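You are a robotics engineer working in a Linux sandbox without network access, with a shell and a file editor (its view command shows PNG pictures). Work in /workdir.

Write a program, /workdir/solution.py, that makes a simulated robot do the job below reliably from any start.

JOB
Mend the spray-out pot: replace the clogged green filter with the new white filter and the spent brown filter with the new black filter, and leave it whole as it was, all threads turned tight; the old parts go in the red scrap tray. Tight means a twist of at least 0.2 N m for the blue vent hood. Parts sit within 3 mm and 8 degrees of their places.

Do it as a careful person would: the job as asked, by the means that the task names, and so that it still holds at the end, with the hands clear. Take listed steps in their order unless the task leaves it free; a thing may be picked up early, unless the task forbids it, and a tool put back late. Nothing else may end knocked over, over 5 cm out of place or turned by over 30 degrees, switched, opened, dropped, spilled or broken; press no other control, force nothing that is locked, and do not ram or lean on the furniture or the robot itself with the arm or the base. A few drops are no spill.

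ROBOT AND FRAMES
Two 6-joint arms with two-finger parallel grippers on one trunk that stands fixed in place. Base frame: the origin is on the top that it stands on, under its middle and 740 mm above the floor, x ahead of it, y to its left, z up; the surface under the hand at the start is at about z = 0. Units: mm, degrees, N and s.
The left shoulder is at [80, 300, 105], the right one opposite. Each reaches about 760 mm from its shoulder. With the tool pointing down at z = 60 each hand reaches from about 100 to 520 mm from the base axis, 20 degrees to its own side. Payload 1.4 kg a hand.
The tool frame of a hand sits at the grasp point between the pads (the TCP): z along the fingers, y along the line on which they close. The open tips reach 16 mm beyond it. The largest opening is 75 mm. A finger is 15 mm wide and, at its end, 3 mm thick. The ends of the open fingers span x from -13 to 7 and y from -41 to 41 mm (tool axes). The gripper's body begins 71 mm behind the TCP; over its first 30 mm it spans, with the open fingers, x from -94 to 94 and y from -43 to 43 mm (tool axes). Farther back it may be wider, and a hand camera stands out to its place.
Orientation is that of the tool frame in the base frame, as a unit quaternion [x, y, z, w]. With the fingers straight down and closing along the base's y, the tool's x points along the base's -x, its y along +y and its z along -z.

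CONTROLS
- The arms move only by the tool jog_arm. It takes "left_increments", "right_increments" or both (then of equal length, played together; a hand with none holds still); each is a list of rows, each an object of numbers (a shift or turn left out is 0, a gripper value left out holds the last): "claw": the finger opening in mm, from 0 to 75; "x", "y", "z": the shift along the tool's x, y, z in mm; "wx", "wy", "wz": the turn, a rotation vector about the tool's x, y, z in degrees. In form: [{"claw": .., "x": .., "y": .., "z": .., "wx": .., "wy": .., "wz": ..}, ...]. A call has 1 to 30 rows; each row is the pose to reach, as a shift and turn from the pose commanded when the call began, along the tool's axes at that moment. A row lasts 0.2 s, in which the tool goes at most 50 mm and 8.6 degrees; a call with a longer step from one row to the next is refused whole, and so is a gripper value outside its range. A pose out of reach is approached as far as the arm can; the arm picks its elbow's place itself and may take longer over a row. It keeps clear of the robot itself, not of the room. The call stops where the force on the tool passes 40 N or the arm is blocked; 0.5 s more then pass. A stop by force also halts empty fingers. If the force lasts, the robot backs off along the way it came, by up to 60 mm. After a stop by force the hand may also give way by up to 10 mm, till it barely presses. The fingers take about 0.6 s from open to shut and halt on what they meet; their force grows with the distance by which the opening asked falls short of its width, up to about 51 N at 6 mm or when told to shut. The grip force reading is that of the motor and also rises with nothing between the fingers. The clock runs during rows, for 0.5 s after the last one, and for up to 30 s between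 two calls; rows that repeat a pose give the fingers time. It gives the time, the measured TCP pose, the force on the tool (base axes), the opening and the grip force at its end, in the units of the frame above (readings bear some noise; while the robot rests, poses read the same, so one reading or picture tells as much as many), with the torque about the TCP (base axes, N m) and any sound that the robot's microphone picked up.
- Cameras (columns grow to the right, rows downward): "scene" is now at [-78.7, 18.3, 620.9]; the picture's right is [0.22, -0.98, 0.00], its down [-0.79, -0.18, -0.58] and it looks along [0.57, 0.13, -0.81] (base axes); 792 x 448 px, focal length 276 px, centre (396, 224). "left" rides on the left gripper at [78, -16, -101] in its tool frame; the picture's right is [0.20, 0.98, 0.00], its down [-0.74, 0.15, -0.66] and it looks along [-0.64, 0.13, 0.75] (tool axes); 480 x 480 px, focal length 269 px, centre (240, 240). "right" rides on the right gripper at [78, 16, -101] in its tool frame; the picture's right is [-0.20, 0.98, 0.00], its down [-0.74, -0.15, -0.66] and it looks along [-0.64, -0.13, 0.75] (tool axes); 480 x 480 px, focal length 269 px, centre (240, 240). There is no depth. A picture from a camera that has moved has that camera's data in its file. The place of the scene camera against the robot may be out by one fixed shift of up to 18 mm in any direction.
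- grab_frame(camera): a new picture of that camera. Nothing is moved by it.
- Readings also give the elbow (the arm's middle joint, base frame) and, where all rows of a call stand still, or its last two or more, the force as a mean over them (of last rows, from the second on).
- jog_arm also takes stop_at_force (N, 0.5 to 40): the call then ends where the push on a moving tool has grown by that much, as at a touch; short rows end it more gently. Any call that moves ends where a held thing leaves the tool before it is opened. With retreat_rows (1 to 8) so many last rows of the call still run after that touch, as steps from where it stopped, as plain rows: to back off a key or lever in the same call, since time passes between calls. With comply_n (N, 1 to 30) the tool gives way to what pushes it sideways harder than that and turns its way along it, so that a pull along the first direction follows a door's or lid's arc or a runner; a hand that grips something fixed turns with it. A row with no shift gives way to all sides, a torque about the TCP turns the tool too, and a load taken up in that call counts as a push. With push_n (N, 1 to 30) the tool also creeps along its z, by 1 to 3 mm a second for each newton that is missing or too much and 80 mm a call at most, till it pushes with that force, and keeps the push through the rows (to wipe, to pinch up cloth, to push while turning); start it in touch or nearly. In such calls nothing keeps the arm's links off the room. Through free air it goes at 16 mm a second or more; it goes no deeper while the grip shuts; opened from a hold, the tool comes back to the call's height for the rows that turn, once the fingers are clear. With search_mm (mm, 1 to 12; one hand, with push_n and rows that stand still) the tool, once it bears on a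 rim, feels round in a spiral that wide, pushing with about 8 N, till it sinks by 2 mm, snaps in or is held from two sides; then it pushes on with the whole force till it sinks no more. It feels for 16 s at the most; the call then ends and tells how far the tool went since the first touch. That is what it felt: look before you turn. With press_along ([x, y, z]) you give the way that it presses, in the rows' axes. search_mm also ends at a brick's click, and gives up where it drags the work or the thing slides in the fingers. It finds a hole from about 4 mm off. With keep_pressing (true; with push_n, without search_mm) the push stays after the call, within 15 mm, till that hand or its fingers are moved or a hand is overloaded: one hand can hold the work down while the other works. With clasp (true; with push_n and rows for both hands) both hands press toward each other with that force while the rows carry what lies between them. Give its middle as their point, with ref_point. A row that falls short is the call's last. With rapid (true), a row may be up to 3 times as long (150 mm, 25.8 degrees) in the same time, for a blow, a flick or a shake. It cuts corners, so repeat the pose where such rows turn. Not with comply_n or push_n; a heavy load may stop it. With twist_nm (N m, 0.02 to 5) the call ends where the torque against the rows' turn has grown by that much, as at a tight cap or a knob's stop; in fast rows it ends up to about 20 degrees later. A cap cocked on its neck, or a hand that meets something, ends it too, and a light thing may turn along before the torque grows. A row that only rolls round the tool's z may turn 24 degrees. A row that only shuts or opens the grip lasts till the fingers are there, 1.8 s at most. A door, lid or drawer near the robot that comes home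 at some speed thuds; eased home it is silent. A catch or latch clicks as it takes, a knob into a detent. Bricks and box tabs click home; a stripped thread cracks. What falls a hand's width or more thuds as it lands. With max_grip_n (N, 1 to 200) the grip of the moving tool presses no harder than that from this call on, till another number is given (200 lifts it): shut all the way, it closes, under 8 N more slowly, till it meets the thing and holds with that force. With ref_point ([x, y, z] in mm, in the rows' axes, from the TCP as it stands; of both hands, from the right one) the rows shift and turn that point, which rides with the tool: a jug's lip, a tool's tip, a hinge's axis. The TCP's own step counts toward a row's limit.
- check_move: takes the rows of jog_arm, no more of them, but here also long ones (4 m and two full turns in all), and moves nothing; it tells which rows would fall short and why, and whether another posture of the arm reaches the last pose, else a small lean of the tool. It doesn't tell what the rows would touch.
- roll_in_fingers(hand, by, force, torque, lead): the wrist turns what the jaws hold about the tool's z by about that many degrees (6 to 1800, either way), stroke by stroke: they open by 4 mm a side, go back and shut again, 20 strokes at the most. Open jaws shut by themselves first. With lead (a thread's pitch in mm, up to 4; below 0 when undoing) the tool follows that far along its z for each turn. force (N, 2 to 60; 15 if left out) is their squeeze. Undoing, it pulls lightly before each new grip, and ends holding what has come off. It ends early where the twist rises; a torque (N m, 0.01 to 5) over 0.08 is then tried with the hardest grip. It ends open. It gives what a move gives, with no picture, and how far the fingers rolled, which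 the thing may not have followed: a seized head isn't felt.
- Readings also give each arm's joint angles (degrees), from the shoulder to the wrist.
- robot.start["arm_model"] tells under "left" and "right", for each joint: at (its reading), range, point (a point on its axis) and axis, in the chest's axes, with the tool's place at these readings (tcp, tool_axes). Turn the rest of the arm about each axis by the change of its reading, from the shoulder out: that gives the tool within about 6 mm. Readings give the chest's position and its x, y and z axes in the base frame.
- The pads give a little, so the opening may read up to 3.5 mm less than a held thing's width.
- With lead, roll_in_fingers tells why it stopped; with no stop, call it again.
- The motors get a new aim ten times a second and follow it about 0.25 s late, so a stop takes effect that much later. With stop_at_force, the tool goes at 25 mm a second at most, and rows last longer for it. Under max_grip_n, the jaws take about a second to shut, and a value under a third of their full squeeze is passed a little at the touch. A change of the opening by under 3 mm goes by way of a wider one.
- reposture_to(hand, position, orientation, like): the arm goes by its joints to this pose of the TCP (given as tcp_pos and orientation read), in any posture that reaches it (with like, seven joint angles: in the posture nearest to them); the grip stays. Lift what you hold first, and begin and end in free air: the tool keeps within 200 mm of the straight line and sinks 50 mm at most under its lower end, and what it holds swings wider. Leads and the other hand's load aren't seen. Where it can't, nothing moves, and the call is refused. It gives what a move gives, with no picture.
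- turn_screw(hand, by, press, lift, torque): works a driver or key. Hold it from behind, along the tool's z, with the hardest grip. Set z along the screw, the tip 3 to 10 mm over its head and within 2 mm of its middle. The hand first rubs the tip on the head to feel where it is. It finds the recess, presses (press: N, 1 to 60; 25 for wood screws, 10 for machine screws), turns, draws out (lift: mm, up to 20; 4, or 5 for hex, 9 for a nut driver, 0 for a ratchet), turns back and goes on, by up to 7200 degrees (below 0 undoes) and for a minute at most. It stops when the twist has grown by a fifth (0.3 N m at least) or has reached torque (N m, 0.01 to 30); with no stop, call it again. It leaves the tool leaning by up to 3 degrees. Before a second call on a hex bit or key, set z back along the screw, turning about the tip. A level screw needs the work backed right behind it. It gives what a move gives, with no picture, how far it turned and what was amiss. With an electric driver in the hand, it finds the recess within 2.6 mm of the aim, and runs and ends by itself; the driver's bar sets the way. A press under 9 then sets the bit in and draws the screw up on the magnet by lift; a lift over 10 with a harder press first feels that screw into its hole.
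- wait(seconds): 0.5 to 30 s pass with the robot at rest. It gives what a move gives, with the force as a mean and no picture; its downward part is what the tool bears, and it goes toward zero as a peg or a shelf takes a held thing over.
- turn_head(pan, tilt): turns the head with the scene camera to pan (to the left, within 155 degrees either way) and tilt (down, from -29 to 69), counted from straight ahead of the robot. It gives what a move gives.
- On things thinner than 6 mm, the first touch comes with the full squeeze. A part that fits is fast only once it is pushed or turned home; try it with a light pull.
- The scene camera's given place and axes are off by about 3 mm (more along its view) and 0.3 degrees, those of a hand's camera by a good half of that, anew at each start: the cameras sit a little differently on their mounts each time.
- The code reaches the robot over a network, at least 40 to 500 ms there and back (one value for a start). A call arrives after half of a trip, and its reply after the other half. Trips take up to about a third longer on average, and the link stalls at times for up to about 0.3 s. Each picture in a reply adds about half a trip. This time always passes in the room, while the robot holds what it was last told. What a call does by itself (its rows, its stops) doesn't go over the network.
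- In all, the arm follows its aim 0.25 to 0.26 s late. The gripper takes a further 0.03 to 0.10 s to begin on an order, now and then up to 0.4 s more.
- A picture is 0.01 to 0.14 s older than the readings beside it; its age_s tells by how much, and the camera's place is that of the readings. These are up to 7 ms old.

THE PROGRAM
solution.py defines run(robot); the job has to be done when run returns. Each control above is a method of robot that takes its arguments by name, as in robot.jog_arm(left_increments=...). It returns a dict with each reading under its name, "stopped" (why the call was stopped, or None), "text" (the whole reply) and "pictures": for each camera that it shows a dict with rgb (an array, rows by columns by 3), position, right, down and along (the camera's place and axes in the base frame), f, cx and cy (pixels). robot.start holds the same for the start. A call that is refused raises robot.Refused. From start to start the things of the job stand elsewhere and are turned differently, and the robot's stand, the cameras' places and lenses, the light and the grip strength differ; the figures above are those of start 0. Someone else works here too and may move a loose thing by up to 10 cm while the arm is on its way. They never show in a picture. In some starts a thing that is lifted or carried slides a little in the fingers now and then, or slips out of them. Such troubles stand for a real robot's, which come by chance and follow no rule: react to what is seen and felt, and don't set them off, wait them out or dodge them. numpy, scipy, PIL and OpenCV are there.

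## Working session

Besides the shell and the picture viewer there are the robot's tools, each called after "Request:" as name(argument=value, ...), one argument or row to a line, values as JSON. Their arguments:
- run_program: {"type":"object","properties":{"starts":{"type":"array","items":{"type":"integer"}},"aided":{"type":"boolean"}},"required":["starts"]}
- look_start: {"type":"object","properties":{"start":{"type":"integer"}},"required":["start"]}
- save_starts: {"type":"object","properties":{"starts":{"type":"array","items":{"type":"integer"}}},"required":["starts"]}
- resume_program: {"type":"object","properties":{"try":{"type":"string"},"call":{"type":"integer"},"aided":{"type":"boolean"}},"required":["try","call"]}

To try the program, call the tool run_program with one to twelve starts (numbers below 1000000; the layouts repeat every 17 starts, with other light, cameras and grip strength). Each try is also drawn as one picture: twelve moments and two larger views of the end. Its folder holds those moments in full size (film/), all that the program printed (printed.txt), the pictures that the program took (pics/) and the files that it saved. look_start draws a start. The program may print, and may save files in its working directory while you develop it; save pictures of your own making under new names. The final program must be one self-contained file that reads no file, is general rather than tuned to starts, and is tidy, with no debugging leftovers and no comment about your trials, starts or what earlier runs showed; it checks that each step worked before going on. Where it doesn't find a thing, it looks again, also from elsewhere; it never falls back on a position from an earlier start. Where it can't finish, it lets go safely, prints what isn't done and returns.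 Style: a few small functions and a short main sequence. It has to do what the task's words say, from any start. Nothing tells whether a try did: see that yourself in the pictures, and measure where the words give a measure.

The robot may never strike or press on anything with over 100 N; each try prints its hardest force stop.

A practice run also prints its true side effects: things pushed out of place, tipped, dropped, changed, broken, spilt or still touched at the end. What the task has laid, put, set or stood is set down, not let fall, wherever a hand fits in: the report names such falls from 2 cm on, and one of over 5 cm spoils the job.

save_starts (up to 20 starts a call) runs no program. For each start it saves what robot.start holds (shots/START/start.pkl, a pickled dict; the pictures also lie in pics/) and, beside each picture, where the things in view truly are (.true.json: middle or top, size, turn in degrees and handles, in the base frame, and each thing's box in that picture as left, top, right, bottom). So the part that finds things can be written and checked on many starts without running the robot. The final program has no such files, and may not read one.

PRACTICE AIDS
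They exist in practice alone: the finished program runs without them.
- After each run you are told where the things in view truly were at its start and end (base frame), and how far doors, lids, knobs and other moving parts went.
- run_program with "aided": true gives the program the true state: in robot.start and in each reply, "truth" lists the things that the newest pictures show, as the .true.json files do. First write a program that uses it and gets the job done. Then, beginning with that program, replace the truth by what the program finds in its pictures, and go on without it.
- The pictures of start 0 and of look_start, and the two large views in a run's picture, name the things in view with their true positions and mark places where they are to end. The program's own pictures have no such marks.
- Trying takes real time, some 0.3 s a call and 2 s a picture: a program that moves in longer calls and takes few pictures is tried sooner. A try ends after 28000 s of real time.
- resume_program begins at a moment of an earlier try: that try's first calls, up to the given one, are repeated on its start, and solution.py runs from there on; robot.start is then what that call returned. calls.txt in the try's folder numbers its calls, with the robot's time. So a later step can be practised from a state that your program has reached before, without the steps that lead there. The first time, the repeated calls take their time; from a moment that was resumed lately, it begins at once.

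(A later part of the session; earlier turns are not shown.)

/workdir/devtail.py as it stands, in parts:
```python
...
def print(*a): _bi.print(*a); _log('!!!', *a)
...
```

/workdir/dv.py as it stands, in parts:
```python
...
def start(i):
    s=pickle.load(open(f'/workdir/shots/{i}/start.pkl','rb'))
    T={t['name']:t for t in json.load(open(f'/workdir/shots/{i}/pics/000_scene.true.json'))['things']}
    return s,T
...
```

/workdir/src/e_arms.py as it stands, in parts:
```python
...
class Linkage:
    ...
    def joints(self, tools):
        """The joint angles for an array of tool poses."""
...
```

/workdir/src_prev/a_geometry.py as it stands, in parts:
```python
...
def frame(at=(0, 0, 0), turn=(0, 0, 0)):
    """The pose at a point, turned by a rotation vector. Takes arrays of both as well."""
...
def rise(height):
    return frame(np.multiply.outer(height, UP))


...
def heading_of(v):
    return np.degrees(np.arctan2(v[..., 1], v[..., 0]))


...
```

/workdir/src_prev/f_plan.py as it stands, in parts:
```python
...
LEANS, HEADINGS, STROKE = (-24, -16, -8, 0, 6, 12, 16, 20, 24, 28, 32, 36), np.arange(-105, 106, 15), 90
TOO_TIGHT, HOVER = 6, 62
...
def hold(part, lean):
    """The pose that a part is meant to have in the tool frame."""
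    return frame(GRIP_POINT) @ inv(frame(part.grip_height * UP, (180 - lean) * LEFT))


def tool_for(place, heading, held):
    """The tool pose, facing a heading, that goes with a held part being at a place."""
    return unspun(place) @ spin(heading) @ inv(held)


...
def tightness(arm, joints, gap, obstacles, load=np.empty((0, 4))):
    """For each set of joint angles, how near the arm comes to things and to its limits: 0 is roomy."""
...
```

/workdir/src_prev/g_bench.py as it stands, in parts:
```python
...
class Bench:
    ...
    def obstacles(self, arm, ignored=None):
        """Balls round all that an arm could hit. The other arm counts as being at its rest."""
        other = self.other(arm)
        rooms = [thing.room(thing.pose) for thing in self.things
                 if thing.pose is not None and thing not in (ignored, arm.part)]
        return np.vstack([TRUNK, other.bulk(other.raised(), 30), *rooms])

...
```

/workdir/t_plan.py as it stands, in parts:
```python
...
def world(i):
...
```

```bash
cd /workdir; cat devtail.py exp7.py t_plan.py ed.py ll.sh lo.sh t_drops.py dv.py ovs.py; ls runs | tail -30; nproc
```

```text
# ================= DEV TAIL =================
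import sys as _sys, time as _time, pickle as _pickle, os as _os, builtins as _bi, traceback as _tb
_sys.path.insert(0, '/workdir')
from dv import overlay as _overlay
np.set_printoptions(precision=1, suppress=True, linewidth=220)
_L = open('log.txt', 'w'); _T0 = _time.time(); _N = {'call': 0, 'view': -1, 'truth': {}}
_os.makedirs('ov', exist_ok=True)
def _log(*a): _bi.print(*a, file=_L, flush=True)
def print(*a): _bi.print(*a); _log('!!!', *a)
def _wrap(owner, name, after=None, before=None):
    f = owner[name] if isinstance(owner, dict) else getattr(owner, name)
    def g(*a, **k):
        if before: before(*a, **k)
        r = f(*a, **k)
        if after: after(r, *a, **k)
        return r
    if isinstance(owner, dict): owner[name] = g
    else: setattr(owner, name, g)
class _Robot:
    def __init__(s, r): s.r = r; s.start = r.start; s.Refused = r.Refused
    def __getattr__(s, n):
        f = getattr(s.r, n)
        def g(**k):
            _N['call'] += 1; r = f(**k); _N['text'] = r.get('text')
            for t in r.get('truth') or []: _N['truth'][t['name']] = t
            return r
        return g
def _pp(p): return 'None' if p is None else f"{p[:3,3]} t{turn_of(unspun(p))[:2]} h{heading_of(p[:,0]):.0f}"
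def _sent(arm, poses, claws, o, r):
    R = arm.reply; h = arm.side
    _log(f"  #{_N['call']} t{R['t']:.0f} {h[0]} n{len(poses)} claw={claws} { {k:v for k,v in o.items() if k!='press_along'} or ''} p{arm.pose[:3,3]} e{arm.pose[:3,3]-poses[-1][:3,3]} r{turn_of(arm.pose@inv(poses[-1]))} F{R[h+'_wrist_force']} T{R[h+'_ft_torque']} g{arm.gap}", R['stopped'] or r or '')
    extra = [l for l in R['text'].split('\n') if not l.startswith(('t:', 'left_', 'right_', 'chest', 'head pan', 'truth', 'left joints', 'right joints', 'stopped in')) and l.strip()]
    if extra: _log('      TEXT', ' | '.join(extra)[:400])
    if r == 'fell short' or R['stopped']: _log('      STOP', r, R['stopped'])
_send = Arm.send
def _send2(arm, poses, claw=None, **o):
    r = None
    try: r = _send(arm, poses, claw, **o); return r
    finally: _sent(arm, poses, claw, o, r)
Arm.send = _send2
def _checked(r, arm, poses):
    if not r: _log(f"    check {arm.side} no: {poses[-1][:3,3]} lean {angle_between(poses[-1][:3,2], -UP):.0f} rel {(heading_of(-poses[-1][:,0]) - heading_of(poses[-1][:3,3]-arm.base) + 180) % 360 - 180:.0f} n{len(poses)}", _N['text'][_N['text'].find('(row'):][:90])
_wrap(Arm, 'can_follow', _checked)
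_wrap(Arm, 'calibrate', lambda r, arm, pot: _log(f"    slack {arm.side} {arm.slack} pot {_pp(pot.pose)}"))
def _viewed(r, v, pic, shift=np.eye(4)):
    _N['view'] += 1; v.n = _N['view']; v.items = []; v.txt = f'{v.n} '; v.pic = pic; v.shift = shift
_wrap(View, '__init__', _viewed)
_TN = {'hood': 'blue vent hood', 'pot': 'spray-out pot', 'green filter': 'clogged green filter', 'brown filter': 'spent brown filter', 'scrap tray': 'red scrap tray'}
def _note(v, th, pose, m, tag=''):
    t = _N['truth'].get(_TN.get(th.name, th.name)); e = ''
    if t and 'centre' in t: e = f"true {t['centre']} yaw {t['yaw']} tilt {t['tilt']}"
    if isinstance(th, Filter) and pose is not None: e += f" tones {np.round(100*th.tones_at(v,pose))} rim {100*th.tones_at(v,pose,22)[0]:.0f}"
    _log(f"    v{v.n} #{_N['call']} {tag}{th.name} m={m:.2f} {_pp(pose)} {e}")
    sh = None if isinstance(th, Pot) else getattr(th, 'shape', None)
    if isinstance(th, Pot): sh = HOODED_POT if th.holds(th.hood) else th.shape
    if isinstance(th, Leaflet): sh = LEAFLET
    if isinstance(th, Tray): sh = Shape(lines=chain([(85,70,20),(-85,70,20),(-85,-70,20),(85,-70,20),(85,70,20)], ANY))
    if sh is not None and pose is not None: v.items.append((sh, pose))
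    v.txt += f"{tag}{th.name[:5]} {m:.2f} "
    cv2.imwrite(f'ov/{v.n:03d}.jpg', _overlay(v, v.items, 2, text=v.txt), [cv2.IMWRITE_JPEG_QUALITY, 85])
    _pickle.dump(dict(pic=v.pic, shift=v.shift, free=np.packbits(v.free), items=[p for _, p in v.items], txt=v.txt, truth=dict(_N['truth'])), open(f'ov/{v.n:03d}.pkl', 'wb'))
def _bo(r, scored):
    if isinstance(r[1], np.ndarray): _N['m'] = r[0]; _N['p'] = r[1]
_wrap(globals(), 'best_of', _bo)
_depth = [0]
def _see(cls):
    f = cls.__dict__['see']
    def g(s, v, radius):
        _N['m'] = -1; _depth[0] += 1
        try: r = f(s, v, radius)
        finally: _depth[0] -= 1
        if not (cls is Thing and isinstance(s, Pot)): _note(v, s, s.pose if r else None, _N['m'], '' if r else 'NO ')
        return r
    cls.see = g
for _c in (Thing, Pot, Tray): _see(_c)
def _near(r, s, v, pose, radius):
    if _depth[0] == 0 and r[1] is not None: _note(v, s, r[1] if r[1] is not None else _N['p'], r[0], 'held ')
for _c in (Filter, Hood): _wrap(_c, 'near', _near)
_wrap(Arm, 'take', lambda r, arm, part, pose: _log(f"    held {part.name} at {apply(arm.held, part.grip_height*UP)-GRIP_POINT} lean {angle_between(arm.held[:3,2],-UP):.1f} side {arm.held[1,2]*57.3:.1f}"))
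for _n in [n for n in ('survey','bring','pick_up','put_down','put_on_post','screw_on','unscrew','free_hands','take_off_hood') if n in globals()]:
    _wrap(globals(), _n, before=lambda *a, _n=_n, **k: _log(f"== {_n} {[x.name for x in a if hasattr(x,'name')]} #{_N['call']} real {_time.time()-_T0:.0f}s cpu {_time.process_time():.0f}s"))
_wrap(Bench, 'approach', lambda r, b, part, place, *a: _log(f"   approach {r[0].side} lean {np.degrees(np.arcsin(-r[0].held[0,2])):.0f} heading {r[1]:.0f} rel {r[1] - heading_of(place[:3,3] - r[0].base):.0f} to {place[:3,3]}"))
_run = run
def run(robot):
    try: globals().get('dev_run', _run)(_Robot(robot))
    except Exception: _log(_tb.format_exc()); raise
    _log(f"end real {_time.time()-_T0:.0f}s cpu {_time.process_time():.0f}s")
def _resumed(robot, on_pot, base=None):
    """a bench for a resumed try"""
    s = dict(robot.wait(seconds=0.5)); s['pictures'] = {c: robot.grab_frame(camera=c)['pictures'][c] for c in ('left', 'right', 'scene')}
    robot.start = s
    b = Bench(robot)
    if base is not None:
        class _R: start = _pickle.load(open(f'/workdir/shots/{base}/start.pkl', 'rb'))
        for a in b.arms: a.camera_shift = Arm(_R, a.side).camera_shift
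    b.pot.parts = [getattr(b, n) for n in on_pot]
    return b
# development only: drop parts on purpose
_plan = {}
def _drop(arm):
    _log(f'@@@ drop {arm.part.name} at {arm.pose[:3,3]}')
    part, arm.part = arm.part, None
    arm.send(np.array([arm.pose] * 2), arm.gap + 7); arm.part = part
    arm.send(np.array([arm.pose] * 3), 0)
    _log('@@@ still held')
def _due(arm, mode):
    if arm.part is None: return False
    key = arm.part.name + ('2' if arm.part.name == 'hood' and _N.get('on') else '')
    if _plan.get(key) == mode: del _plan[key]; return True
_back = Arm.back_off
def _back2(arm):
    _back(arm)
    if _due(arm, 'lift'): _drop(arm)
Arm.back_off = _back2
_travel = Bench.travel
def _travel2(b, arm, path, claw=None):
    if _due(arm, 'mid'):
        _travel(b, arm, path[:int(len(path) * _N['rng'].uniform(.15, .7))], claw); _drop(arm)
    _travel(b, arm, path, claw)
    if _due(arm, 'hover'): _drop(arm)
Bench.travel = _travel2
_wrap(globals(), 'screw_on', before=lambda b: _N.update(on=True))
def dev_run(robot):
    rng = _N['rng'] = np.random.default_rng(int(robot.start['pictures']['scene']['rgb'].astype(int).sum()))
    for key in rng.choice(['hood', 'brown filter', 'green filter', 'white filter', 'black filter', 'hood2'], 4, replace=False):
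        _plan[str(key)] = str(rng.choice(['lift', 'mid', 'hover'], p=MODES))
    _log('@@@', _plan); _run(robot)
MODES = (.55, .3, .15)
from dv import *
load('a-h',globals())
class R: pass
def world(i):
    s,T=start(i); r=R(); r.start=s; b=Bench(r)
    def tp(n,dz,yaw=0): t=T[n]; return frame(np.array(t['centre'])+dz*UP,(t['yaw']+yaw)*UP)
    b.hood.pose=tp('blue vent hood',-23)
    b.pot.pose=frame(b.hood.pose[:3,3]+8*UP,T['spray-out pot']['yaw']*UP)
    b.leaflet.pose=tp('spray-out pot leaflet',-133,90)@frame((-96,0,0))
    b.tray.pose=tp('red scrap tray',-11)
    for n in ('white','black'): getattr(b,n).pose=tp(n+' filter',-8) if n+' filter' in T else frame((243,460,0))
    return b,s
def best(b,part,place,onward,turning=False):
    ch=sorted([(e+c,c,e,a.side[0],np.degrees(np.arcsin(-h[0,2])),hd-heading_of(place[:3,3]-a.base),a,h,hd) for e,a,h in b.holds(part,onward) for c,hd in rate_headings(a,part,place,h,b.obstacles(a,part),turning)],key=lambda x:x[0])
    return ch
if __name__=='__main__':
  for i in range(17):
    b,s=world(i); o=f'{i:2d}'; t=time.time()
    def show(n,ch): return f' | {n} '+('%.1f+%.1f %s %.0f %.0f'%ch[0][1:6] if ch else 'NONE')
    ch=best(b,b.hood,b.hood.pose,None,True); o+=show('hood',ch)
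    a,h,hd=ch[0][6:]; a.part,a.held=b.hood,h; a.pose=way_down(b.hood.pose,hd,h,False)[0]; b.other(a).pose=b.other(a).raised()
    b.head_view=lambda: View(s['pictures']['scene'])
    sp=b.free_spot(a); o+=f' spot {sp.pose[:2,3]}'; b.hood.pose=sp.pose; a.part=None; b.pot.parts=[]
    o+=show('green',best(b,b.green,b.pot.pose,b.tray.pose@frame((36,0,4))))
    o+=show('white',best(b,b.white,b.white.pose,b.pot.pose))
    o+=show('black',best(b,b.black,b.black.pose,b.pot.pose@rise(16)))
    print(o,'%.0fs'%(time.time()-t))
def sub(f,a,b):
    f=f if '.' in f else __import__('glob').glob(f'/workdir/src/{f}_*.py')[0]
    s=open(f).read(); assert s.count(a)==1,(f,a,s.count(a)); open(f,'w').write(s.replace(a,b))
def subr(f,a,z,b):
    f=f if '.' in f else __import__('glob').glob(f'/workdir/src/{f}_*.py')[0]
    s=open(f).read(); i=s.index(a); j=s.index(z,i) if z else len(s); open(f,'w').write(s[:i]+b+s[j:])
#!/bin/bash
# ll.sh run [width]: compact log with calls
cat /workdir/runs/$1*/log.txt | sed -E 's/ true \[/ T[/; s/\.0([],])/\1/g; s/ +/ /g; s/claw=None//; s/ real.*//; s/ filter//; s/ r\[[^]]*\]//; s/\[ /[/g; s/, /,/g; s/.push_n./P/' | cut -c1-${2:-130}
#!/bin/bash
# lo.sh run : compact log without calls
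grep -v '^  #' /workdir/runs/$1*/log.txt | sed -E 's/ true \[/ T[/; s/\.0([],])/\1/g; s/ +/ /g; s/ real.*//; s/ filter//' | cut -c1-${2:-130}
import glob,re,sys,pickle
for lg in sorted(glob.glob(f'runs/{sys.argv[1]}*/log.txt')):
    L=open(lg).read().split('\n'); print(lg[5:-8],next((l[4:].replace(' filter','').replace("'",'') for l in L if l.startswith('@@@ {')),''))
    for i,l in enumerate(L):
        m=re.match(r'@@@ drop (.*) at \[(.*)\]',l)
        if not m: continue
        res=[]
        for l2 in L[i+1:]:
            if l2.startswith('@@@ drop'): break
            k=re.match(r'    v(\d+) #\d+ (NO )?'+m[1]+r' m=(\S+).* true (\[.*?\]) yaw \S+ tilt (\d+)',l2)
            if k: res.append(k)
            if l2.startswith('   approach') and res: break
        print('    ',m[1][:5],m[2].split(),'->',*( [res[-1][4],'tilt',res[-1][5],'v'+res[-1][1],'NOT seen' if res[-1][2] else 'seen '+res[-1][3],f'({len(res)} looks)'] if res else ['caught']))
"""dev helpers on top of src"""
import sys,pickle,json,time,glob
import numpy as np
def load(parts='a-z',g=None):
    g={} if g is None else g
    for f in sorted(glob.glob(f'/workdir/src/[{parts}]_*.py')): exec(compile(open(f).read(),f,'exec'),g)
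    return g
np.set_printoptions(precision=1,suppress=True,linewidth=200)
def start(i):
    s=pickle.load(open(f'/workdir/shots/{i}/start.pkl','rb'))
    T={t['name']:t for t in json.load(open(f'/workdir/shots/{i}/pics/000_scene.true.json'))['things']}
    return s,T
def overlay(view,items,scale=3,crop=None,gamma=.7,text=''):
    import cv2
    im=(255*(view.rgb/255)**gamma)[:,:,::-1].astype(np.uint8)
    im=np.where(view.free[...,None]>0,im,im//2+np.array([40,0,0],np.uint8))
    im=cv2.resize(im,None,fx=scale,fy=scale,interpolation=cv2.INTER_CUBIC)
    for k,(shape,pose) in enumerate(items):
        for p in view.trace(shape,pose)[1]:
            if abs(p).max()<5000: cv2.circle(im,tuple(((p+.5)*scale*16-8).astype(int)),12,[(0,255,0),(0,0,255),(255,255,0),(255,0,255)][k%4],-1,cv2.LINE_AA,4)
    if crop is not None:
        x0,y0,x1,y1=(np.array(crop)*scale).astype(int); P=1000; im=np.pad(im,((P,P),(P,P),(0,0)))[y0+P:y1+P,x0+P:x1+P].copy()
    cv2.putText(im,text,(4,14),0,.45,(0,255,255),1)
    return im
def sheet(ims,nc,out='/workdir/pics/z.png'):
    import cv2
    H=max(i.shape[0] for i in ims);W=max(i.shape[1] for i in ims)
    ims=[np.pad(i,((0,H-i.shape[0]),(0,W-i.shape[1]),(0,0))) for i in ims]
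    while len(ims)%nc: ims.append(ims[0]*0)
    cv2.imwrite(out,np.vstack([np.hstack(ims[k:k+nc]) for k in range(0,len(ims),nc)]))
def logged(run,n,View,masked=True):
    run=glob.glob(f'/workdir/runs/{run}*')[0]
    d=pickle.load(open(f'{run}/ov/{n:03d}.pkl','rb')); c=np.array(d['shift'],float)
    if c.shape==(3,): c=np.r_[np.c_[np.eye(3),c],[[0,0,0,1]]]
    v=View(d['pic'],c)
    if masked: v.free=np.unpackbits(d['free'])[:v.free.size].reshape(v.free.shape)
    return v,d
import sys,cv2,numpy as np
from dv import sheet
# ovs.py run ncols scale crop(480 units) idx...
run,nc,sc=sys.argv[1],int(sys.argv[2]),float(sys.argv[3]); c=[2*int(x) for x in sys.argv[4].split(',')]
import glob
run=glob.glob(f'/workdir/runs/{run}*')[0]; ims=[]
for i in map(int,sys.argv[5:]):
    im=cv2.imread(f'{run}/ov/{i:03d}.jpg'); head=im[:20,:500].copy()
    if im.shape[1]>1000: im=im[:,312:1272]
    im=cv2.resize(im[c[1]:c[3],c[0]:c[2]],None,fx=sc/2,fy=sc/2,interpolation=cv2.INTER_AREA if sc<2 else cv2.INTER_CUBIC)
    w=min(im.shape[1],300); im[:20,:w]=head[:,:w]; ims.append(im)
sheet(ims,nc)
020_start113
020_start115
020_start2018
020_start50003
020_start777013
021_start100
021_start104
021_start200
021_start2018
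021_start203
021_start205
021_start208
021_start209
021_start210
021_start214
021_start215
021_start218
022_start203
023_start220
023_start221
023_start222
023_start223
023_start224
023_start225
023_start227
023_start228
023_start229
023_start230
023_start233
023_start236
2
```

```bash
cd /workdir; export OMP_NUM_THREADS=1 OPENBLAS_NUM_THREADS=1; python t_plan.py; ./lo.sh 023_start220 170 | grep -n -A70 "bring \['black" | head -130
```

```text
 0 | hood 0.2+0.0 r 20 0 spot [140. -80.] | green 0.2+0.1 r 20 0 | white 0.1+0.4 l 20 0 | black 0.1+0.4 l 20 0 3s
 1 | hood 0.4+0.0 r 20 0 spot [140. -80.] | green 0.5+0.1 r 20 15 | white 0.2+0.5 l 20 0 | black 0.2+0.5 l 20 0 2s
 2 | hood 0.0+0.0 l 20 0 spot [300.  40.] | green 0.0+0.5 l 20 15 | white 0.2+0.0 l 20 0 | black 0.0+0.1 l 20 15 1s
 3 | hood 0.1+0.0 r 20 0 spot [120. 100.] | green 0.1+0.3 r 20 0 | white 0.1+0.3 l 20 0 | black 0.2+0.3 l 20 0 2s
 4 | hood 0.3+0.0 r 20 0 spot [100. 100.] | green 0.3+0.2 r 20 0 | white 0.2+0.4 r 24 -15 | black 0.1+0.7 l 24 15 2s
 5 | hood 0.3+0.0 r 20 0 spot [ 220. -120.] | green 0.3+0.1 r 20 0 | white 0.2+0.3 r 20 0 | black 0.2+1.3 l 32 0 2s
 6 | hood 0.0+0.0 r 20 0 spot [ 80. 120.] | green 0.0+0.1 r 20 0 | white 0.6+0.0 r 20 -30 | black 0.6+0.0 r 20 30 1s
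 7 | hood 0.2+0.0 r 20 0 spot [120. -80.] | green 0.2+0.1 r 20 0 | white 0.0+0.3 l 20 0 | black 0.2+0.3 l 20 0 2s
 8 | hood 0.2+0.0 r 20 0 spot [120. -80.] | green 0.2+0.2 r 20 0 | white 0.4+0.4 l 20 0 | black 0.1+0.4 l 20 30 2s
 9 | hood 0.2+0.0 r 20 0 spot [ 100. -120.] | green 0.2+0.1 r 20 0 | white 0.2+0.2 l 20 0 | black 0.1+0.2 l 20 45 2s
10 | hood 0.3+0.0 r 20 0 spot [140. -80.] | green 0.3+0.1 r 20 0 | white 0.1+0.5 l 20 45 | black 0.7+0.9 l 32 -75 2s
11 | hood 0.1+0.0 r 20 0 spot [ 80. 120.] | green 0.1+0.1 r 20 0 | white 0.2+0.3 l 20 0 | black 0.5+0.3 l 16 60 2s
12 | hood 0.1+0.0 r 20 0 spot [340.  20.] | green 0.1+0.2 r 20 15 | white 0.1+0.6 l 20 0 | black 0.5+0.1 r 20 0 2s
13 | hood 0.1+0.0 r 20 0 spot [ 100. -120.] | green 0.2+0.2 r 20 15 | white 0.4+0.4 l 20 30 | black 0.3+4.5 l -16 45 1s
14 | hood 0.4+0.0 l 20 0 spot [140.  60.] | green 0.5+0.2 r 20 15 | white 0.3+0.4 l 20 0 | black 0.1+0.4 l 20 0 3s
15 | hood 0.1+0.0 r 20 0 spot [100. 100.] | green 0.1+0.0 r 20 0 | white 0.3+0.8 l 32 -15 | black 0.2+0.4 l 20 0 2s
16 | hood 0.1+0.0 r 20 0 spot [120. -80.] | green 0.1+0.3 r 20 0 | white 0.4+0.1 r 20 0 | black 3.7+0.7 r 36 15 2s
199:== bring ['black', 'pot'] #223
200-== pick_up ['black'] #223
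201- TEXT stops so far: 2, the hardest at 48 N
202- check left no: [127.3 213.2 25.6] lean 14 rel -61 n22 (row 21: the arm would meet the robot's body; short by 22.0 mm and 0.0 degrees; no clear p
203- check left no: [128. 214.8 26.1] lean 7 rel -61 n22 (row 21: the arm would meet the robot's body; short by 23.0 mm and 0.0 degrees; no clear p
204- check left no: [129. 212.7 25.4] lean 17 rel -47 n22 (row 21: the arm would meet the robot's body; short by 23.0 mm and 0.0 degrees; no clear p
205- check left no: [129.2 214.5 26. ] lean 10 rel -47 n22 (row 21: the arm would meet the robot's body; short by 21.0 mm and 0.0 degrees; no clear p
206- check left no: [128.7 216.5 26.4] lean 6 rel -61 n22 (row 21: the arm would meet the robot's body; short by 40.0 mm and 1.0 degrees; no clear p
207- check left no: [129.3 218.2 26.3] lean 12 rel -61 n22 (row 20: the arm would meet the robot's body; short by 8.0 mm and 4.0 degrees; no clear po
208- check left no: [129.8 219.4 26.2] lean 18 rel -61 n22 (row 20: the arm would meet the robot's body; short by 11.0 mm and 5.0 degrees; no clear p
209- check left no: [130.7 212.8 25.2] lean 20 rel -34 n22 (row 21: the arm would meet the robot's body; short by 21.0 mm and 0.0 degrees; no clear p
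210- check left no: [129.5 216.2 26.3] lean 8 rel -46 n22 (row 21: the arm would meet the robot's body; short by 19.0 mm and 0.0 degrees; no clear p
211- check left no: [125.8 214. 25.7] lean 12 rel -74 n22 (row 20: the arm would meet the robot's body; short by 3.0 mm and 1.0 degrees; no clear po
212- check left no: [130.5 214.5 25.8] lean 13 rel -33 n22 (row 21: the arm would meet the robot's body; short by 19.0 mm and 0.0 degrees; no clear p
213- check left no: [129.7 218.1 26.3] lean 12 rel -46 n22 (row 21: the arm would meet the robot's body; short by 19.0 mm and 0.0 degrees; no clear p
214- check left no: [129.9 219.4 26.2] lean 17 rel -46 n22 (row 21: the arm would meet the robot's body; short by 29.0 mm and 0.0 degrees; no clear p
215- check left no: [126.8 215.4 26.2] lean 5 rel -75 n22 (row 20: the arm would meet the robot's body; short by 9.0 mm and 5.0 degrees; no clear po
216- check left no: [130.3 220.7 25.9] lean 23 rel -61 n22 (row 20: the arm would meet the robot's body; short by 15.0 mm and 7.0 degrees; no clear p
217- check left no: [127.8 219.2 26.3] lean 9 rel 60 n22 (row 20: the arm would meet the robot's body; short by 16.0 mm and 2.0 degrees; no clear p
218- check left no: [127.9 216.9 26.4] lean 4 rel -76 n22 (row 20: the arm would meet the robot's body; short by 13.0 mm and 7.0 degrees; no clear p
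219- check left no: [129. 218.3 26.4] lean 12 rel -76 n22 (row 19: the arm would meet the robot's body; short by 4.0 mm and 2.0 degrees; no clear po
220- check left no: [129.8 219.4 26.2] lean 18 rel -77 n22 (row 19: the arm would meet the robot's body; short by 6.0 mm and 3.0 degrees; no clear po
221- check left no: [126.9 219.1 26.3] lean 12 rel 61 n22 (row 19: the arm would meet the robot's body; short by 4.0 mm and 0.0 degrees; no clear po
222- check left no: [130.3 216.3 26.1] lean 10 rel -32 n22 (row 21: the arm would meet the robot's body; short by 16.0 mm and 0.0 degrees; no clear p
223- check left no: [127.9 218.7 26.4] lean 6 rel 75 n22 (row 19: the arm would meet the robot's body; short by 8.0 mm and 1.0 degrees; no clear po
224- check left no: [130. 220.7 25.9] lean 23 rel -45 n22 (row 21: the arm would meet the robot's body; short by 36.0 mm and 0.0 degrees; no clear p
225- check left no: [127.1 218.3 26.4] lean 10 rel 75 n22 (row 19: the arm would meet the robot's body; short by 9.0 mm and 1.0 degrees; no clear po
226- check left no: [134.7 223.3 23. ] lean 36 rel 84 n22 (row 20: the arm would meet the robot's body; short by 12.0 mm and 7.0 degrees; another po
227- check left no: [128.7 219.4 26.3] lean 7 rel 59 n22 (row 20: the arm would meet the robot's body; short by 13.0 mm and 2.0 degrees; no clear p
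228- check left no: [130.6 221.5 25.6] lean 27 rel -61 n22 (row 20: the arm would meet the robot's body; short by 18.0 mm and 8.0 degrees; no clear p
229- check left no: [133.6 222.5 24.1] lean 28 rel 85 n22 (row 19: the arm would meet the robot's body; short by 4.0 mm and 2.0 degrees; no clear po
230- check left no: [124.5 215.2 25.7] lean 12 rel -88 n22 (row 20: the arm would meet the robot's body; short by 15.0 mm and 5.0 degrees; no clear p
231- check left no: [132.3 213.2 24.8] lean 23 rel -21 n22 (row 21: the arm would meet the robot's body; short by 16.0 mm and 0.0 degrees; no clear p
232- check left no: [131.8 214.8 25.5] lean 16 rel -19 n22 (row 21: the arm would meet the robot's body; short by 15.0 mm and 0.0 degrees; no clear p
233- check left no: [125.9 216.3 26.2] lean 4 rel -89 n22 (row 20: the arm would meet the robot's body; short by 15.0 mm and 5.0 degrees; no clear p
234-!!! there is no room for a hand with the black
235-== free_hands [] #256
236:== bring ['black', 'pot'] #256
237-== pick_up ['black'] #256
238- check left no: [127.3 213.2 25.6] lean 14 rel -61 n22 (row 21: the arm would meet the robot's body; short by 22.0 mm and 0.0 degrees; no clear p
239- check left no: [128. 214.8 26.1] lean 7 rel -61 n22 (row 21: the arm would meet the robot's body; short by 23.0 mm and 0.0 degrees; no clear p
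240- check left no: [129. 212.7 25.4] lean 17 rel -47 n22 (row 21: the arm would meet the robot's body; short by 23.0 mm and 0.0 degrees; no clear p
241- check left no: [129.2 214.5 26. ] lean 10 rel -47 n22 (row 21: the arm would meet the robot's body; short by 21.0 mm and 0.0 degrees; no clear p
242- check left no: [128.7 216.5 26.4] lean 6 rel -61 n22 (row 21: the arm would meet the robot's body; short by 40.0 mm and 1.0 degrees; no clear p
243- check left no: [129.3 218.2 26.3] lean 12 rel -61 n22 (row 20: the arm would meet the robot's body; short by 8.0 mm and 4.0 degrees; no clear po
244- check left no: [129.8 219.4 26.2] lean 18 rel -61 n22 (row 20: the arm would meet the robot's body; short by 11.0 mm and 5.0 degrees; no clear p
245- check left no: [130.7 212.8 25.2] lean 20 rel -34 n22 (row 21: the arm would meet the robot's body; short by 21.0 mm and 0.0 degrees; no clear p
246- check left no: [129.5 216.2 26.3] lean 8 rel -46 n22 (row 21: the arm would meet the robot's body; short by 19.0 mm and 0.0 degrees; no clear p
247- check left no: [125.8 214. 25.7] lean 12 rel -74 n22 (row 20: the arm would meet the robot's body; short by 3.0 mm and 1.0 degrees; no clear po
248- check left no: [130.5 214.5 25.8] lean 13 rel -33 n22 (row 21: the arm would meet the robot's body; short by 19.0 mm and 0.0 degrees; no clear p
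249- check left no: [129.7 218.1 26.3] lean 12 rel -46 n22 (row 21: the arm would meet the robot's body; short by 19.0 mm and 0.0 degrees; no clear p
250- check left no: [129.9 219.4 26.2] lean 17 rel -46 n22 (row 21: the arm would meet the robot's body; short by 29.0 mm and 0.0 degrees; no clear p
251- check left no: [126.8 215.4 26.2] lean 5 rel -75 n22 (row 20: the arm would meet the robot's body; short by 9.0 mm and 5.0 degrees; no clear po
252- check left no: [130.3 220.7 25.9] lean 23 rel -61 n22 (row 20: the arm would meet the robot's body; short by 15.0 mm and 7.0 degrees; no clear p
253- check left no: [127.8 219.2 26.3] lean 9 rel 60 n22 (row 20: the arm would meet the robot's body; short by 16.0 mm and 2.0 degrees; no clear p
254- check left no: [127.9 216.9 26.4] lean 4 rel -76 n22 (row 20: the arm would meet the robot's body; short by 13.0 mm and 7.0 degrees; no clear p
255- check left no: [129. 218.3 26.4] lean 12 rel -76 n22 (row 19: the arm would meet the robot's body; short by 4.0 mm and 2.0 degrees; no clear po
256- check left no: [129.8 219.4 26.2] lean 18 rel -77 n22 (row 19: the arm would meet the robot's body; short by 6.0 mm and 3.0 degrees; no clear po
257- check left no: [126.9 219.1 26.3] lean 12 rel 61 n22 (row 19: the arm would meet the robot's body; short by 4.0 mm and 0.0 degrees; no clear po
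258- check left no: [130.3 216.3 26.1] lean 10 rel -32 n22 (row 21: the arm would meet the robot's body; short by 16.0 mm and 0.0 degrees; no clear p
259- check left no: [127.9 218.7 26.4] lean 6 rel 75 n22 (row 19: the arm would meet the robot's body; short by 8.0 mm and 1.0 degrees; no clear po
260- check left no: [130. 220.7 25.9] lean 23 rel -45 n22 (row 21: the arm would meet the robot's body; short by 36.0 mm and 0.0 degrees; no clear p
261- check left no: [127.1 218.3 26.4] lean 10 rel 75 n22 (row 19: the arm would meet the robot's body; short by 9.0 mm and 1.0 degrees; no clear po
262- check left no: [134.7 223.3 23. ] lean 36 rel 84 n22 (row 20: the arm would meet the robot's body; short by 12.0 mm and 7.0 degrees; another po
263- check left no: [128.7 219.4 26.3] lean 7 rel 59 n22 (row 20: the arm would meet the robot's body; short by 13.0 mm and 2.0 degrees; no clear p
264- check left no: [130.6 221.5 25.6] lean 27 rel -61 n22 (row 20: the arm would meet the robot's body; short by 18.0 mm and 8.0 degrees; no clear p
265- check left no: [133.6 222.5 24.1] lean 28 rel 85 n22 (row 19: the arm would meet the robot's body; short by 4.0 mm and 2.0 degrees; no clear po
266- check left no: [124.5 215.2 25.7] lean 12 rel -88 n22 (row 20: the arm would meet the robot's body; short by 15.0 mm and 5.0 degrees; no clear p
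267- check left no: [132.3 213.2 24.8] lean 23 rel -21 n22 (row 21: the arm would meet the robot's body; short by 16.0 mm and 0.0 degrees; no clear p
268- check left no: [131.8 214.8 25.5] lean 16 rel -19 n22 (row 21: the arm would meet the robot's body; short by 15.0 mm and 0.0 degrees; no clear p
269- check left no: [125.9 216.3 26.2] lean 4 rel -89 n22 (row 20: the arm would meet the robot's body; short by 15.0 mm and 5.0 degrees; no clear p
270-!!! there is no room for a hand with the black
271-== free_hands [] #288
272:== bring ['black', 'pot'] #288
273-== pick_up ['black'] #288
274- check left no: [127.3 213.2 25.6] lean 14 rel -61 n22 (row 21: the arm would meet the robot's body; short by 22.0 mm and 0.0 degrees; no clear p
275- check left no: [128. 214.8 26.1] lean 7 rel -61 n22 (row 21: the arm would meet the robot's body; short by 23.0 mm and 0.0 degrees; no clear p
276- check left no: [129. 212.7 25.4] lean 17 rel -47 n22 (row 21: the arm would meet the robot's body; short by 23.0 mm and 0.0 degrees; no clear p
277- check left no: [129.2 214.5 26. ] lean 10 rel -47 n22 (row 21: the arm would meet the robot's body; short by 21.0 mm and 0.0 degrees; no clear p
278- check left no: [128.7 216.5 26.4] lean 6 rel -61 n22 (row 21: the arm would meet the robot's body; short by 40.0 mm and 1.0 degrees; no clear p
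279- check left no: [130.7 212.8 25.2] lean 20 rel -34 n22 (row 21: the arm would meet the robot's body; short by 21.0 mm and 0.0 degrees; no clear p
280- check left no: [129.5 216.2 26.3] lean 8 rel -46 n22 (row 21: the arm would meet the robot's body; short by 19.0 mm and 0.0 degrees; no clear p
281- check left no: [129.3 218.2 26.3] lean 12 rel -61 n22 (row 20: the arm would meet the robot's body; short by 8.0 mm and 4.0 degrees; no clear po
282- check left no: [125.8 214. 25.7] lean 12 rel -74 n22 (row 20: the arm would meet the robot's body; short by 3.0 mm and 1.0 degrees; no clear po
283- check left no: [130.5 214.5 25.8] lean 13 rel -33 n22 (row 21: the arm would meet the robot's body; short by 19.0 mm and 0.0 degrees; no clear p
284- check left no: [129.8 219.4 26.2] lean 18 rel -61 n22 (row 20: the arm would meet the robot's body; short by 11.0 mm and 5.0 degrees; no clear p
285- check left no: [126.8 215.4 26.2] lean 5 rel -75 n22 (row 20: the arm would meet the robot's body; short by 9.0 mm and 5.0 degrees; no clear po
286- check left no: [129.7 218.1 26.3] lean 12 rel -46 n22 (row 21: the arm would meet the robot's body; short by 19.0 mm and 0.0 degrees; no clear p
287- check left no: [129.9 219.4 26.2] lean 17 rel -46 n22 (row 21: the arm would meet the robot's body; short by 29.0 mm and 0.0 degrees; no clear p
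288- check left no: [127.9 216.9 26.4] lean 4 rel -76 n22 (row 20: the arm would meet the robot's body; short by 13.0 mm and 7.0 degrees; no clear p
289- check left no: [130.3 220.7 25.9] lean 23 rel -61 n22 (row 20: the arm would meet the robot's body; short by 15.0 mm and 7.0 degrees; no clear p
290- check left no: [127.8 219.2 26.3] lean 9 rel 60 n22 (row 20: the arm would meet the robot's body; short by 16.0 mm and 2.0 degrees; no clear p
291- check left no: [130.3 216.3 26.1] lean 10 rel -32 n22 (row 21: the arm would meet the robot's body; short by 16.0 mm and 0.0 degrees; no clear p
292- check left no: [129. 218.3 26.4] lean 12 rel -76 n22 (row 19: the arm would meet the robot's body; short by 4.0 mm and 2.0 degrees; no clear po
293- check left no: [126.9 219.1 26.3] lean 12 rel 61 n22 (row 19: the arm would meet the robot's body; short by 4.0 mm and 0.0 degrees; no clear po
294- check left no: [134.7 223.3 23. ] lean 36 rel 84 n22 (row 20: the arm would meet the robot's body; short by 12.0 mm and 7.0 degrees; another po
295- check left no: [127.1 218.3 26.4] lean 10 rel 75 n22 (row 19: the arm would meet the robot's body; short by 9.0 mm and 1.0 degrees; no clear po
296- check left no: [127.9 218.7 26.4] lean 6 rel 75 n22 (row 19: the arm would meet the robot's body; short by 8.0 mm and 1.0 degrees; no clear po
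297- check left no: [129.8 219.4 26.2] lean 18 rel -77 n22 (row 19: the arm would meet the robot's body; short by 6.0 mm and 3.0 degrees; no clear po
298- check left no: [133.6 222.5 24.1] lean 28 rel 85 n22 (row 19: the arm would meet the robot's body; short by 4.0 mm and 2.0 degrees; no clear po
299- check left no: [130. 220.7 25.9] lean 23 rel -45 n22 (row 21: the arm would meet the robot's body; short by 36.0 mm and 0.0 degrees; no clear p
300- check left no: [130.6 221.5 25.6] lean 27 rel -61 n22 (row 20: the arm would meet the robot's body; short by 18.0 mm and 8.0 degrees; no clear p
301- check left no: [128.7 219.4 26.3] lean 7 rel 59 n22 (row 20: the arm would meet the robot's body; short by 13.0 mm and 2.0 degrees; no clear p
302- check left no: [124.5 215.2 25.7] lean 12 rel -88 n22 (row 20: the arm would meet the robot's body; short by 15.0 mm and 5.0 degrees; no clear p
303- check left no: [132.3 213.2 24.8] lean 23 rel -21 n22 (row 21: the arm would meet the robot's body; short by 16.0 mm and 0.0 degrees; no clear p
304- check left no: [131.8 214.8 25.5] lean 16 rel -19 n22 (row 21: the arm would meet the robot's body; short by 15.0 mm and 0.0 degrees; no clear p
305- check left no: [125.9 216.3 26.2] lean 4 rel -89 n22 (row 20: the arm would meet the robot's body; short by 15.0 mm and 5.0 degrees; no clear p
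306-!!! there is no room for a hand with the black
307-== free_hands [] #320
308:== bring ['black', 'pot'] #320
309-== pick_up ['black'] #320
310- check left no: [127.3 213.2 25.6] lean 14 rel -61 n22 (row 21: the arm would meet the robot's body; short by 22.0 mm and 0.0 degrees; no clear p
311- check left no: [129.3 218.2 26.3] lean 12 rel -61 n22 (row 20: the arm would meet the robot's body; short by 8.0 mm and 4.0 degrees; no clear po
312- check left no: [128.7 216.5 26.4] lean 6 rel -61 n22 (row 21: the arm would meet the robot's body; short by 40.0 mm and 1.0 degrees; no clear p
313- check left no: [128. 214.8 26.1] lean 7 rel -61 n22 (row 21: the arm would meet the robot's body; short by 23.0 mm and 0.0 degrees; no clear p
314- check left no: [129. 212.7 25.4] lean 17 rel -47 n22 (row 21: the arm would meet the robot's body; short by 23.0 mm and 0.0 degrees; no clear p
315- check left no: [129.8 219.4 26.2] lean 18 rel -61 n22 (row 20: the arm would meet the robot's body; short by 11.0 mm and 5.0 degrees; no clear p
316- check left no: [129.2 214.5 26. ] lean 10 rel -47 n22 (row 21: the arm would meet the robot's body; short by 21.0 mm and 0.0 degrees; no clear p
317- check left no: [129.5 216.2 26.3] lean 8 rel -46 n22 (row 21: the arm would meet the robot's body; short by 19.0 mm and 0.0 degrees; no clear p
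318- check left no: [129.7 218.1 26.3] lean 12 rel -46 n22 (row 21: the arm would meet the robot's body; short by 19.0 mm and 0.0 degrees; no clear p
319- check left no: [130.7 212.8 25.2] lean 20 rel -34 n22 (row 21: the arm would meet the robot's body; short by 21.0 mm and 0.0 degrees; no clear p
320- check left no: [125.8 214. 25.7] lean 12 rel -74 n22 (row 20: the arm would meet the robot's body; short by 3.0 mm and 1.0 degrees; no clear po
321- check left no: [130.5 214.5 25.8] lean 13 rel -33 n22 (row 21: the arm would meet the robot's body; short by 19.0 mm and 0.0 degrees; no clear p
322- check left no: [129.9 219.4 26.2] lean 17 rel -46 n22 (row 21: the arm would meet the robot's body; short by 29.0 mm and 0.0 degrees; no clear p
323- check left no: [126.8 215.4 26.2] lean 5 rel -75 n22 (row 20: the arm would meet the robot's body; short by 9.0 mm and 5.0 degrees; no clear po
324- check left no: [130.3 220.7 25.9] lean 23 rel -61 n22 (row 20: the arm would meet the robot's body; short by 15.0 mm and 7.0 degrees; no clear p
325- check left no: [127.9 216.9 26.4] lean 4 rel -76 n22 (row 20: the arm would meet the robot's body; short by 13.0 mm and 7.0 degrees; no clear p
326- check left no: [129. 218.3 26.4] lean 12 rel -76 n22 (row 19: the arm would meet the robot's body; short by 4.0 mm and 2.0 degrees; no clear po
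327- check left no: [127.8 219.2 26.3] lean 9 rel 60 n22 (row 20: the arm would meet the robot's body; short by 16.0 mm and 2.0 degrees; no clear p
328- check left no: [129.8 219.4 26.2] lean 18 rel -77 n22 (row 19: the arm would meet the robot's body; short by 6.0 mm and 3.0 degrees; no clear po
```

```bash
cd /workdir; for r in runs/*; do s=${r##*start}; if [ $((s%17)) = 16 ]; then echo $r; grep -A400 "bring \['black" $r/log.txt | grep -E "approach|!!!|black filter m" | head -5 | cut -c1-150; fi; done; python - <<'E'
from dv import *
s,T=start(16)
for n,t in T.items(): print(n,t.get('centre'),t.get('size'),t.get('yaw'),t.get('tilt'))
E
```

```text
runs/014_start16
      TEXT right hand out of reach, approached as far as the arm can: row 14 (row 14: the arm would meet the other arm; short by 11.0 mm and 1.0 degre
    v47 #148 black filter m=0.76 [109.6 229.6  19.7] t[-5.5 11.4] h-0 true [127.0, 208.0, 13.0] yaw -162.0 tilt 14 tones [-122.   -0.    7.] rim -35
      TEXT right hand out of reach, approached as far as the arm can: row 1 (row 1: the arm would meet the other arm; short by 10.0 mm and 1.0 degrees
    v48 #150 black filter m=0.78 [109.3 228.8  20.4] t[-5.9 11.9] h-0 true [127.0, 208.0, 13.0] yaw -162.0 tilt 14 tones [-124.    0.    6.] rim -35
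      TEXT right hand out of reach, approached as far as the arm can: row 1 (row 1: the arm would meet the other arm; short by 10.0 mm and 1.0 degrees
runs/016_start16
   approach left lean 0 heading 2 rel 60 to [120.8 204.1   9.3]
    v69 #267 black filter m=0.65 [123.  203.3   4.4] t[-10.7  11.4] h-1 true [127.0, 208.0, 13.0] yaw -162.0 tilt 14 tones [-101.   -3.   12.] rim -10
    v70 #270 black filter m=0.68 [122.9 205.2   4.5] t[-10.1  11.6] h-1 true [127.0, 208.0, 13.0] yaw -162.0 tilt 14 tones [-72.  -3.   9.] rim 2
    v71 #272 black filter m=0.67 [122.5 205.5   4.9] t[-10.5  11.6] h-1 true [127.0, 208.0, 13.0] yaw -162.0 tilt 14 tones [-63.  -2.   9.] rim 6
!!! there is no room for a hand with the black filter
runs/017_start16
   approach left lean 0 heading 2 rel 60 to [120.8 204.1   9.3]
    v44 #219 black filter m=0.64 [123.4 203.4   4.3] t[-10.6  11.3] h-1 true [127.0, 208.0, 13.0] yaw -162.0 tilt 14 tones [-104.   -4.   11.] rim -10
   approach left lean 0 heading 3 rel 60 to [123.4 203.4   4.3]
    v45 #285 black filter m=0.64 [123.2 203.9   4.4] t[-10.4  11.4] h-1 true [127.0, 208.0, 13.0] yaw -162.0 tilt 14 tones [-91.  -4.  11.] rim -8
    v46 #288 black filter m=0.67 [122.8 205.3   4.9] t[-10.6  11.4] h-1 true [127.0, 208.0, 13.0] yaw -162.0 tilt 14 tones [-64.  -3.   9.] rim 11
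runs/020_start101
   approach left lean 0 heading 8 rel 60 to [129.  211.1   6.6]
    v50 #220 black filter m=0.63 [123.3 203.2   4.8] t[-9.9 10.4] h-0 true [127.0, 208.0, 13.0] yaw -162.0 tilt 14 tones [-75.  -3.  10.] rim 10
   approach left lean 0 heading 3 rel 60 to [123.3 203.2   4.8]
    v51 #276 black filter m=0.66 [124.5 203.2   4.4] t[-10.7  10.9] h-0 true [127.0, 208.0, 13.0] yaw -162.0 tilt 14 tones [-91.  -4.  10.] rim -8
    v52 #279 black filter m=0.65 [123.8 204.5   4.7] t[-10.   10.9] h-0 true [127.0, 208.0, 13.0] yaw -162.0 tilt 14 tones [-59.  -3.   9.] rim 16
runs/021_start203
   approach left lean 0 heading 10 rel 60 to [132.2 214.7   1.9]
    v44 #215 black filter m=0.56 [123.2 204.3   2.1] t[-9.6 10.6] h-1 true [127.0, 208.0, 13.0] yaw -162.0 tilt 14 tones [-78.  -4.  10.] rim -2
   approach left lean 12 heading -12 rel 45 to [123.2 204.3   2.1]
    v45 #288 black filter m=0.56 [126.7 203.1   2. ] t[-9.6 10.8] h-1 true [127.0, 208.0, 13.0] yaw -162.0 tilt 14 tones [-157.    1.    9.] rim -46
    v46 #291 black filter m=0.60 [126.1 204.5   3.1] t[-10.   10.7] h-1 true [127.0, 208.0, 13.0] yaw -162.0 tilt 14 tones [-136.   -4.   15.] rim -72
runs/022_start203
runs/023_start220
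!!! there is no room for a hand with the black filter
!!! there is no room for a hand with the black filter
!!! there is no room for a hand with the black filter
!!! there is no room for a hand with the black filter
!!! there is no room for a hand with the black filter
spray-out pot [248.0, -90.0, 71.0] [172.0, 132.0, 142.0] -68.0 0
white filter [168.0, 70.0, 17.0] [45.0, 45.0, 16.0] 128.0 0
black filter [127.0, 208.0, 13.0] [45.0, 45.0, 16.0] -162.0 14
blue vent hood [262.0, -125.0, 121.0] [58.0, 58.0, 46.0] -68.0 0
scrap tray None [164.0, 134.0] -81.0 None
red scrap tray [413.0, -321.0, 11.0] [170.0, 140.0, 22.0] -81.0 0
red bead [619.0, -382.0, 7.0] [16.0, 16.0, 15.0] -44.0 0
spray-out pot leaflet [439.0, 78.0, 133.0] [420.0, 193.0, 265.0] -39.0 0
filter board [103.0, 110.0, 7.0] [170.0, 130.0, 14.0] -48.0 0
```

Request:
look_start(
  start=16,
)

```text
t: 0.0
left_tcp_pos: [307.8, 298.1, 295.1]
left_orientation: [-0.002, 0.969, -0.003, 0.249]
left_wrist_force: [-1.0, 0.4, 0.0]
left_ft_torque: [0.03, -0.03, 0.02]
left_finger_gap: 75.0
left_finger_force: 0.0
left_joint angles: [0.3, -9.5, 0.0, 73.5, 87.1, 89.9, 0.6]
left_elbow: [37.0, 299.9, 364.9]
right_tcp_pos: [399.3, -297.7, 115.1]
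right_orientation: [0.003, 1.0, 0.003, 0.003]
right_wrist_force: [-0.2, 0.2, -0.1]
right_ft_torque: [-0.01, 0.03, 0.01]
right_finger_gap: 75.0
right_finger_force: 0.1
right_joint angles: [0.2, 24.5, 0.0, 76.8, 78.2, 89.8, 0.5]
right_elbow: [190.1, -299.9, 345.1]
chest position: [-0.0, 0.0, 105.1]
chest axes: [[1.0, 0.0, 0.0], [0.0, 1.0, 0.0], [0.0, 0.0, 1.0]]
head pan, tilt: [-3.0, 59.5]
pictures: runs/024_start16/pics/000_scene.png, runs/024_start16/pics/000_right.png, runs/024_start16/pics/000_left.png
```

View /workdir/runs/024_start16/pics/000_scene.png

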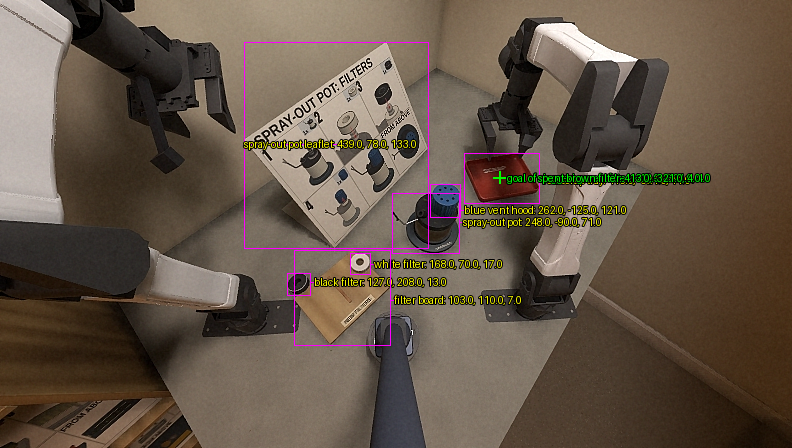

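```bash
cd /workdir; export OMP_NUM_THREADS=1 OPENBLAS_NUM_THREADS=1; grep -E "leaflet m=" runs/023_start220/log.txt runs/021_start203/log.txt | cut -c1-170; grep -E "black filter m=" runs/023_start220/log.txt | head -3 | cut -c1-150; cat > t_tmp.py <<'E'
from t_plan import *
b,s=world(16)
b.hood.pose=frame((120,-80,0)); b.pot.parts=[]; b.white.pose=b.pot.pose
print(b.leaflet.pose[:3,3],heading_of(b.leaflet.pose[:,0]))
arm=b.arms[0]; part=b.black
for at in [(123,204,2),(129,211,6)]:
  place=frame(at,(-9.6,10.6,0))
  for arm in b.arms:
    print(at,arm.side)
    for lean in LEANS:
      held=hold(part,lean); hs=heading_of(place[:3,3]-arm.base)+HEADINGS
      tools=rise([0,25,HOVER])[:,None]@tool_for(place,hs,held)
      c=tightness(arm,arm.joints(tools.reshape(-1,4,4)),64,b.obstacles(arm,part)).reshape(3,-1).max(0)
      if c.min()<12: print(f'{lean:4d}',' '.join(f'{x:5.1f}' if x<20 else '    .' for x in c))
print('    ',' '.join(f'{x:5d}' for x in HEADINGS))
E
python t_tmp.py
```

```text
runs/023_start220/log.txt:    v2 #1 leaflet m=0.94 [380.1   7.5  11.8] t[-0.   0.1] h51 
runs/023_start220/log.txt:    v3 #4 leaflet m=0.96 [379.5   7.3  12.3] t[0.  0.2] h51 
runs/021_start203/log.txt:    v2 #1 leaflet m=0.96 [385.1   6.6   5.6] t[-0.1  0.1] h51 
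runs/021_start203/log.txt:    v3 #4 leaflet m=0.97 [384.7   6.4   5.9] t[-0.1  0.2] h51 
    v2 #1 black filter m=0.61 [126.9 216.8   6.1] t[-8.   8.9] h-0 true [127.0, 208.0, 13.0] yaw -162.0 tilt 14 tones [-82.  -1.   8.] rim -20
    v3 #4 black filter m=0.61 [126.9 216.6   6.5] t[-8.3  8.7] h-0 true [127.0, 208.0, 13.0] yaw -162.0 tilt 14 tones [-81.  -1.   7.] rim -19
[378.6   3.4   0. ] 51.0
(123, 204, 2) left
 -24   6.7   2.4   0.5   0.0   0.2   0.8   2.0   8.4     .     .     .     .  18.7   5.3   6.1
 -16   7.6   3.0   0.9   0.1   0.5   1.3   2.7   7.8     .     .     .     .  16.3   5.6   3.4
  -8   8.3   3.6   1.3   0.3   0.9   2.5   5.0  10.1  17.1     .     .     .  16.5   8.6   5.3
   0   7.8   4.1   1.8   0.6   1.3   4.5   9.6  16.1  16.7  16.1  16.7  16.6  12.0   9.0   7.5
   6  14.9   4.4   2.3   1.0   1.6   6.5  15.0     .     .  14.1  10.1   8.8   8.1   7.7   7.8
  12     .   5.3   3.5   2.1   2.6   9.2     .     .     .  13.5   6.2   4.1   4.1   5.0   6.0
  16     .  15.4   5.4   3.9   3.8  10.9     .     .     .  14.3   5.5   2.8   2.8   3.7   4.5
  20     .     .   7.4   5.5   4.9  12.6     .     .     .  17.3   6.7   3.1   2.8   3.5   3.8
  24     .     .  15.5   5.8   5.2  14.1     .     .     .     .  15.9  10.8   3.4   3.8   3.7
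  28     .     .  19.7  10.4   4.8  15.0     .     .     .     .     .  13.4   4.2   4.0   3.5
  32     .     .     .  12.6   5.1  16.8     .     .     .     .     .  15.9   5.0   4.2   3.2
  36     .     .     .  18.1  10.7  20.0     .     .     .     .     .  17.9   5.6   4.4   3.8
(123, 204, 2) right
  32     .     .     .     .     .     .  18.2  15.3  13.4  11.8     .     .     .     .     .
  36     .     .     .     .     .  16.5  12.9  10.1   8.1   7.0   9.9     .     .     .     .
(129, 211, 6) left
 -24   7.1   2.6   0.6   0.0   0.3   1.0   4.4  16.1     .     .     .     .  12.1   3.2   5.3
 -16   7.8   3.2   1.0   0.1   0.5   1.2   4.2  14.6     .     .     .     .  11.5   3.1   3.5
  -8   8.1   3.7   1.4   0.3   0.8   2.2   6.2  14.1     .     .     .     .  12.0   5.6   3.9
   0   7.5   4.1   1.9   0.7   1.2   4.3  10.9  18.7     .  19.5  18.9  14.6  10.2   7.2   6.3
   6  14.7   4.3   2.4   1.1   1.9   6.8  16.4     .     .  15.9  12.2  10.3   8.5   7.9   7.7
  12     .   6.0   4.3   3.0   3.4  10.0     .     .     .  14.6   7.4   5.2   5.1   5.9   6.6
  16     .  16.0   6.1   4.5   4.7  12.1     .     .     .  14.8   5.9   3.3   3.3   4.3   5.2
  20     .     .  10.9   5.4   5.3  13.6     .     .     .  16.6   6.2   2.9   2.8   3.6   4.0
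  24     .     .  14.4   4.9   5.1  14.7     .     .     .     .  15.1   4.4   3.3   3.7   3.5
  28     .     .  19.6  10.3   4.6  15.7     .     .     .     .  19.7  12.7   4.1   3.9   3.3
  32     .     .     .  11.9   9.2  17.2     .     .     .     .     .  15.1   4.8   4.1   3.1
  36     .     .     .  17.0  11.2  19.8     .     .     .     .     .  17.0   5.4   4.3   9.3
(129, 211, 6) right
  36     .     .     .     .     .     .  17.5  12.8  10.3   9.8     .     .     .     .     .
      -105   -90   -75   -60   -45   -30   -15     0    15    30    45    60    75    90   105
```

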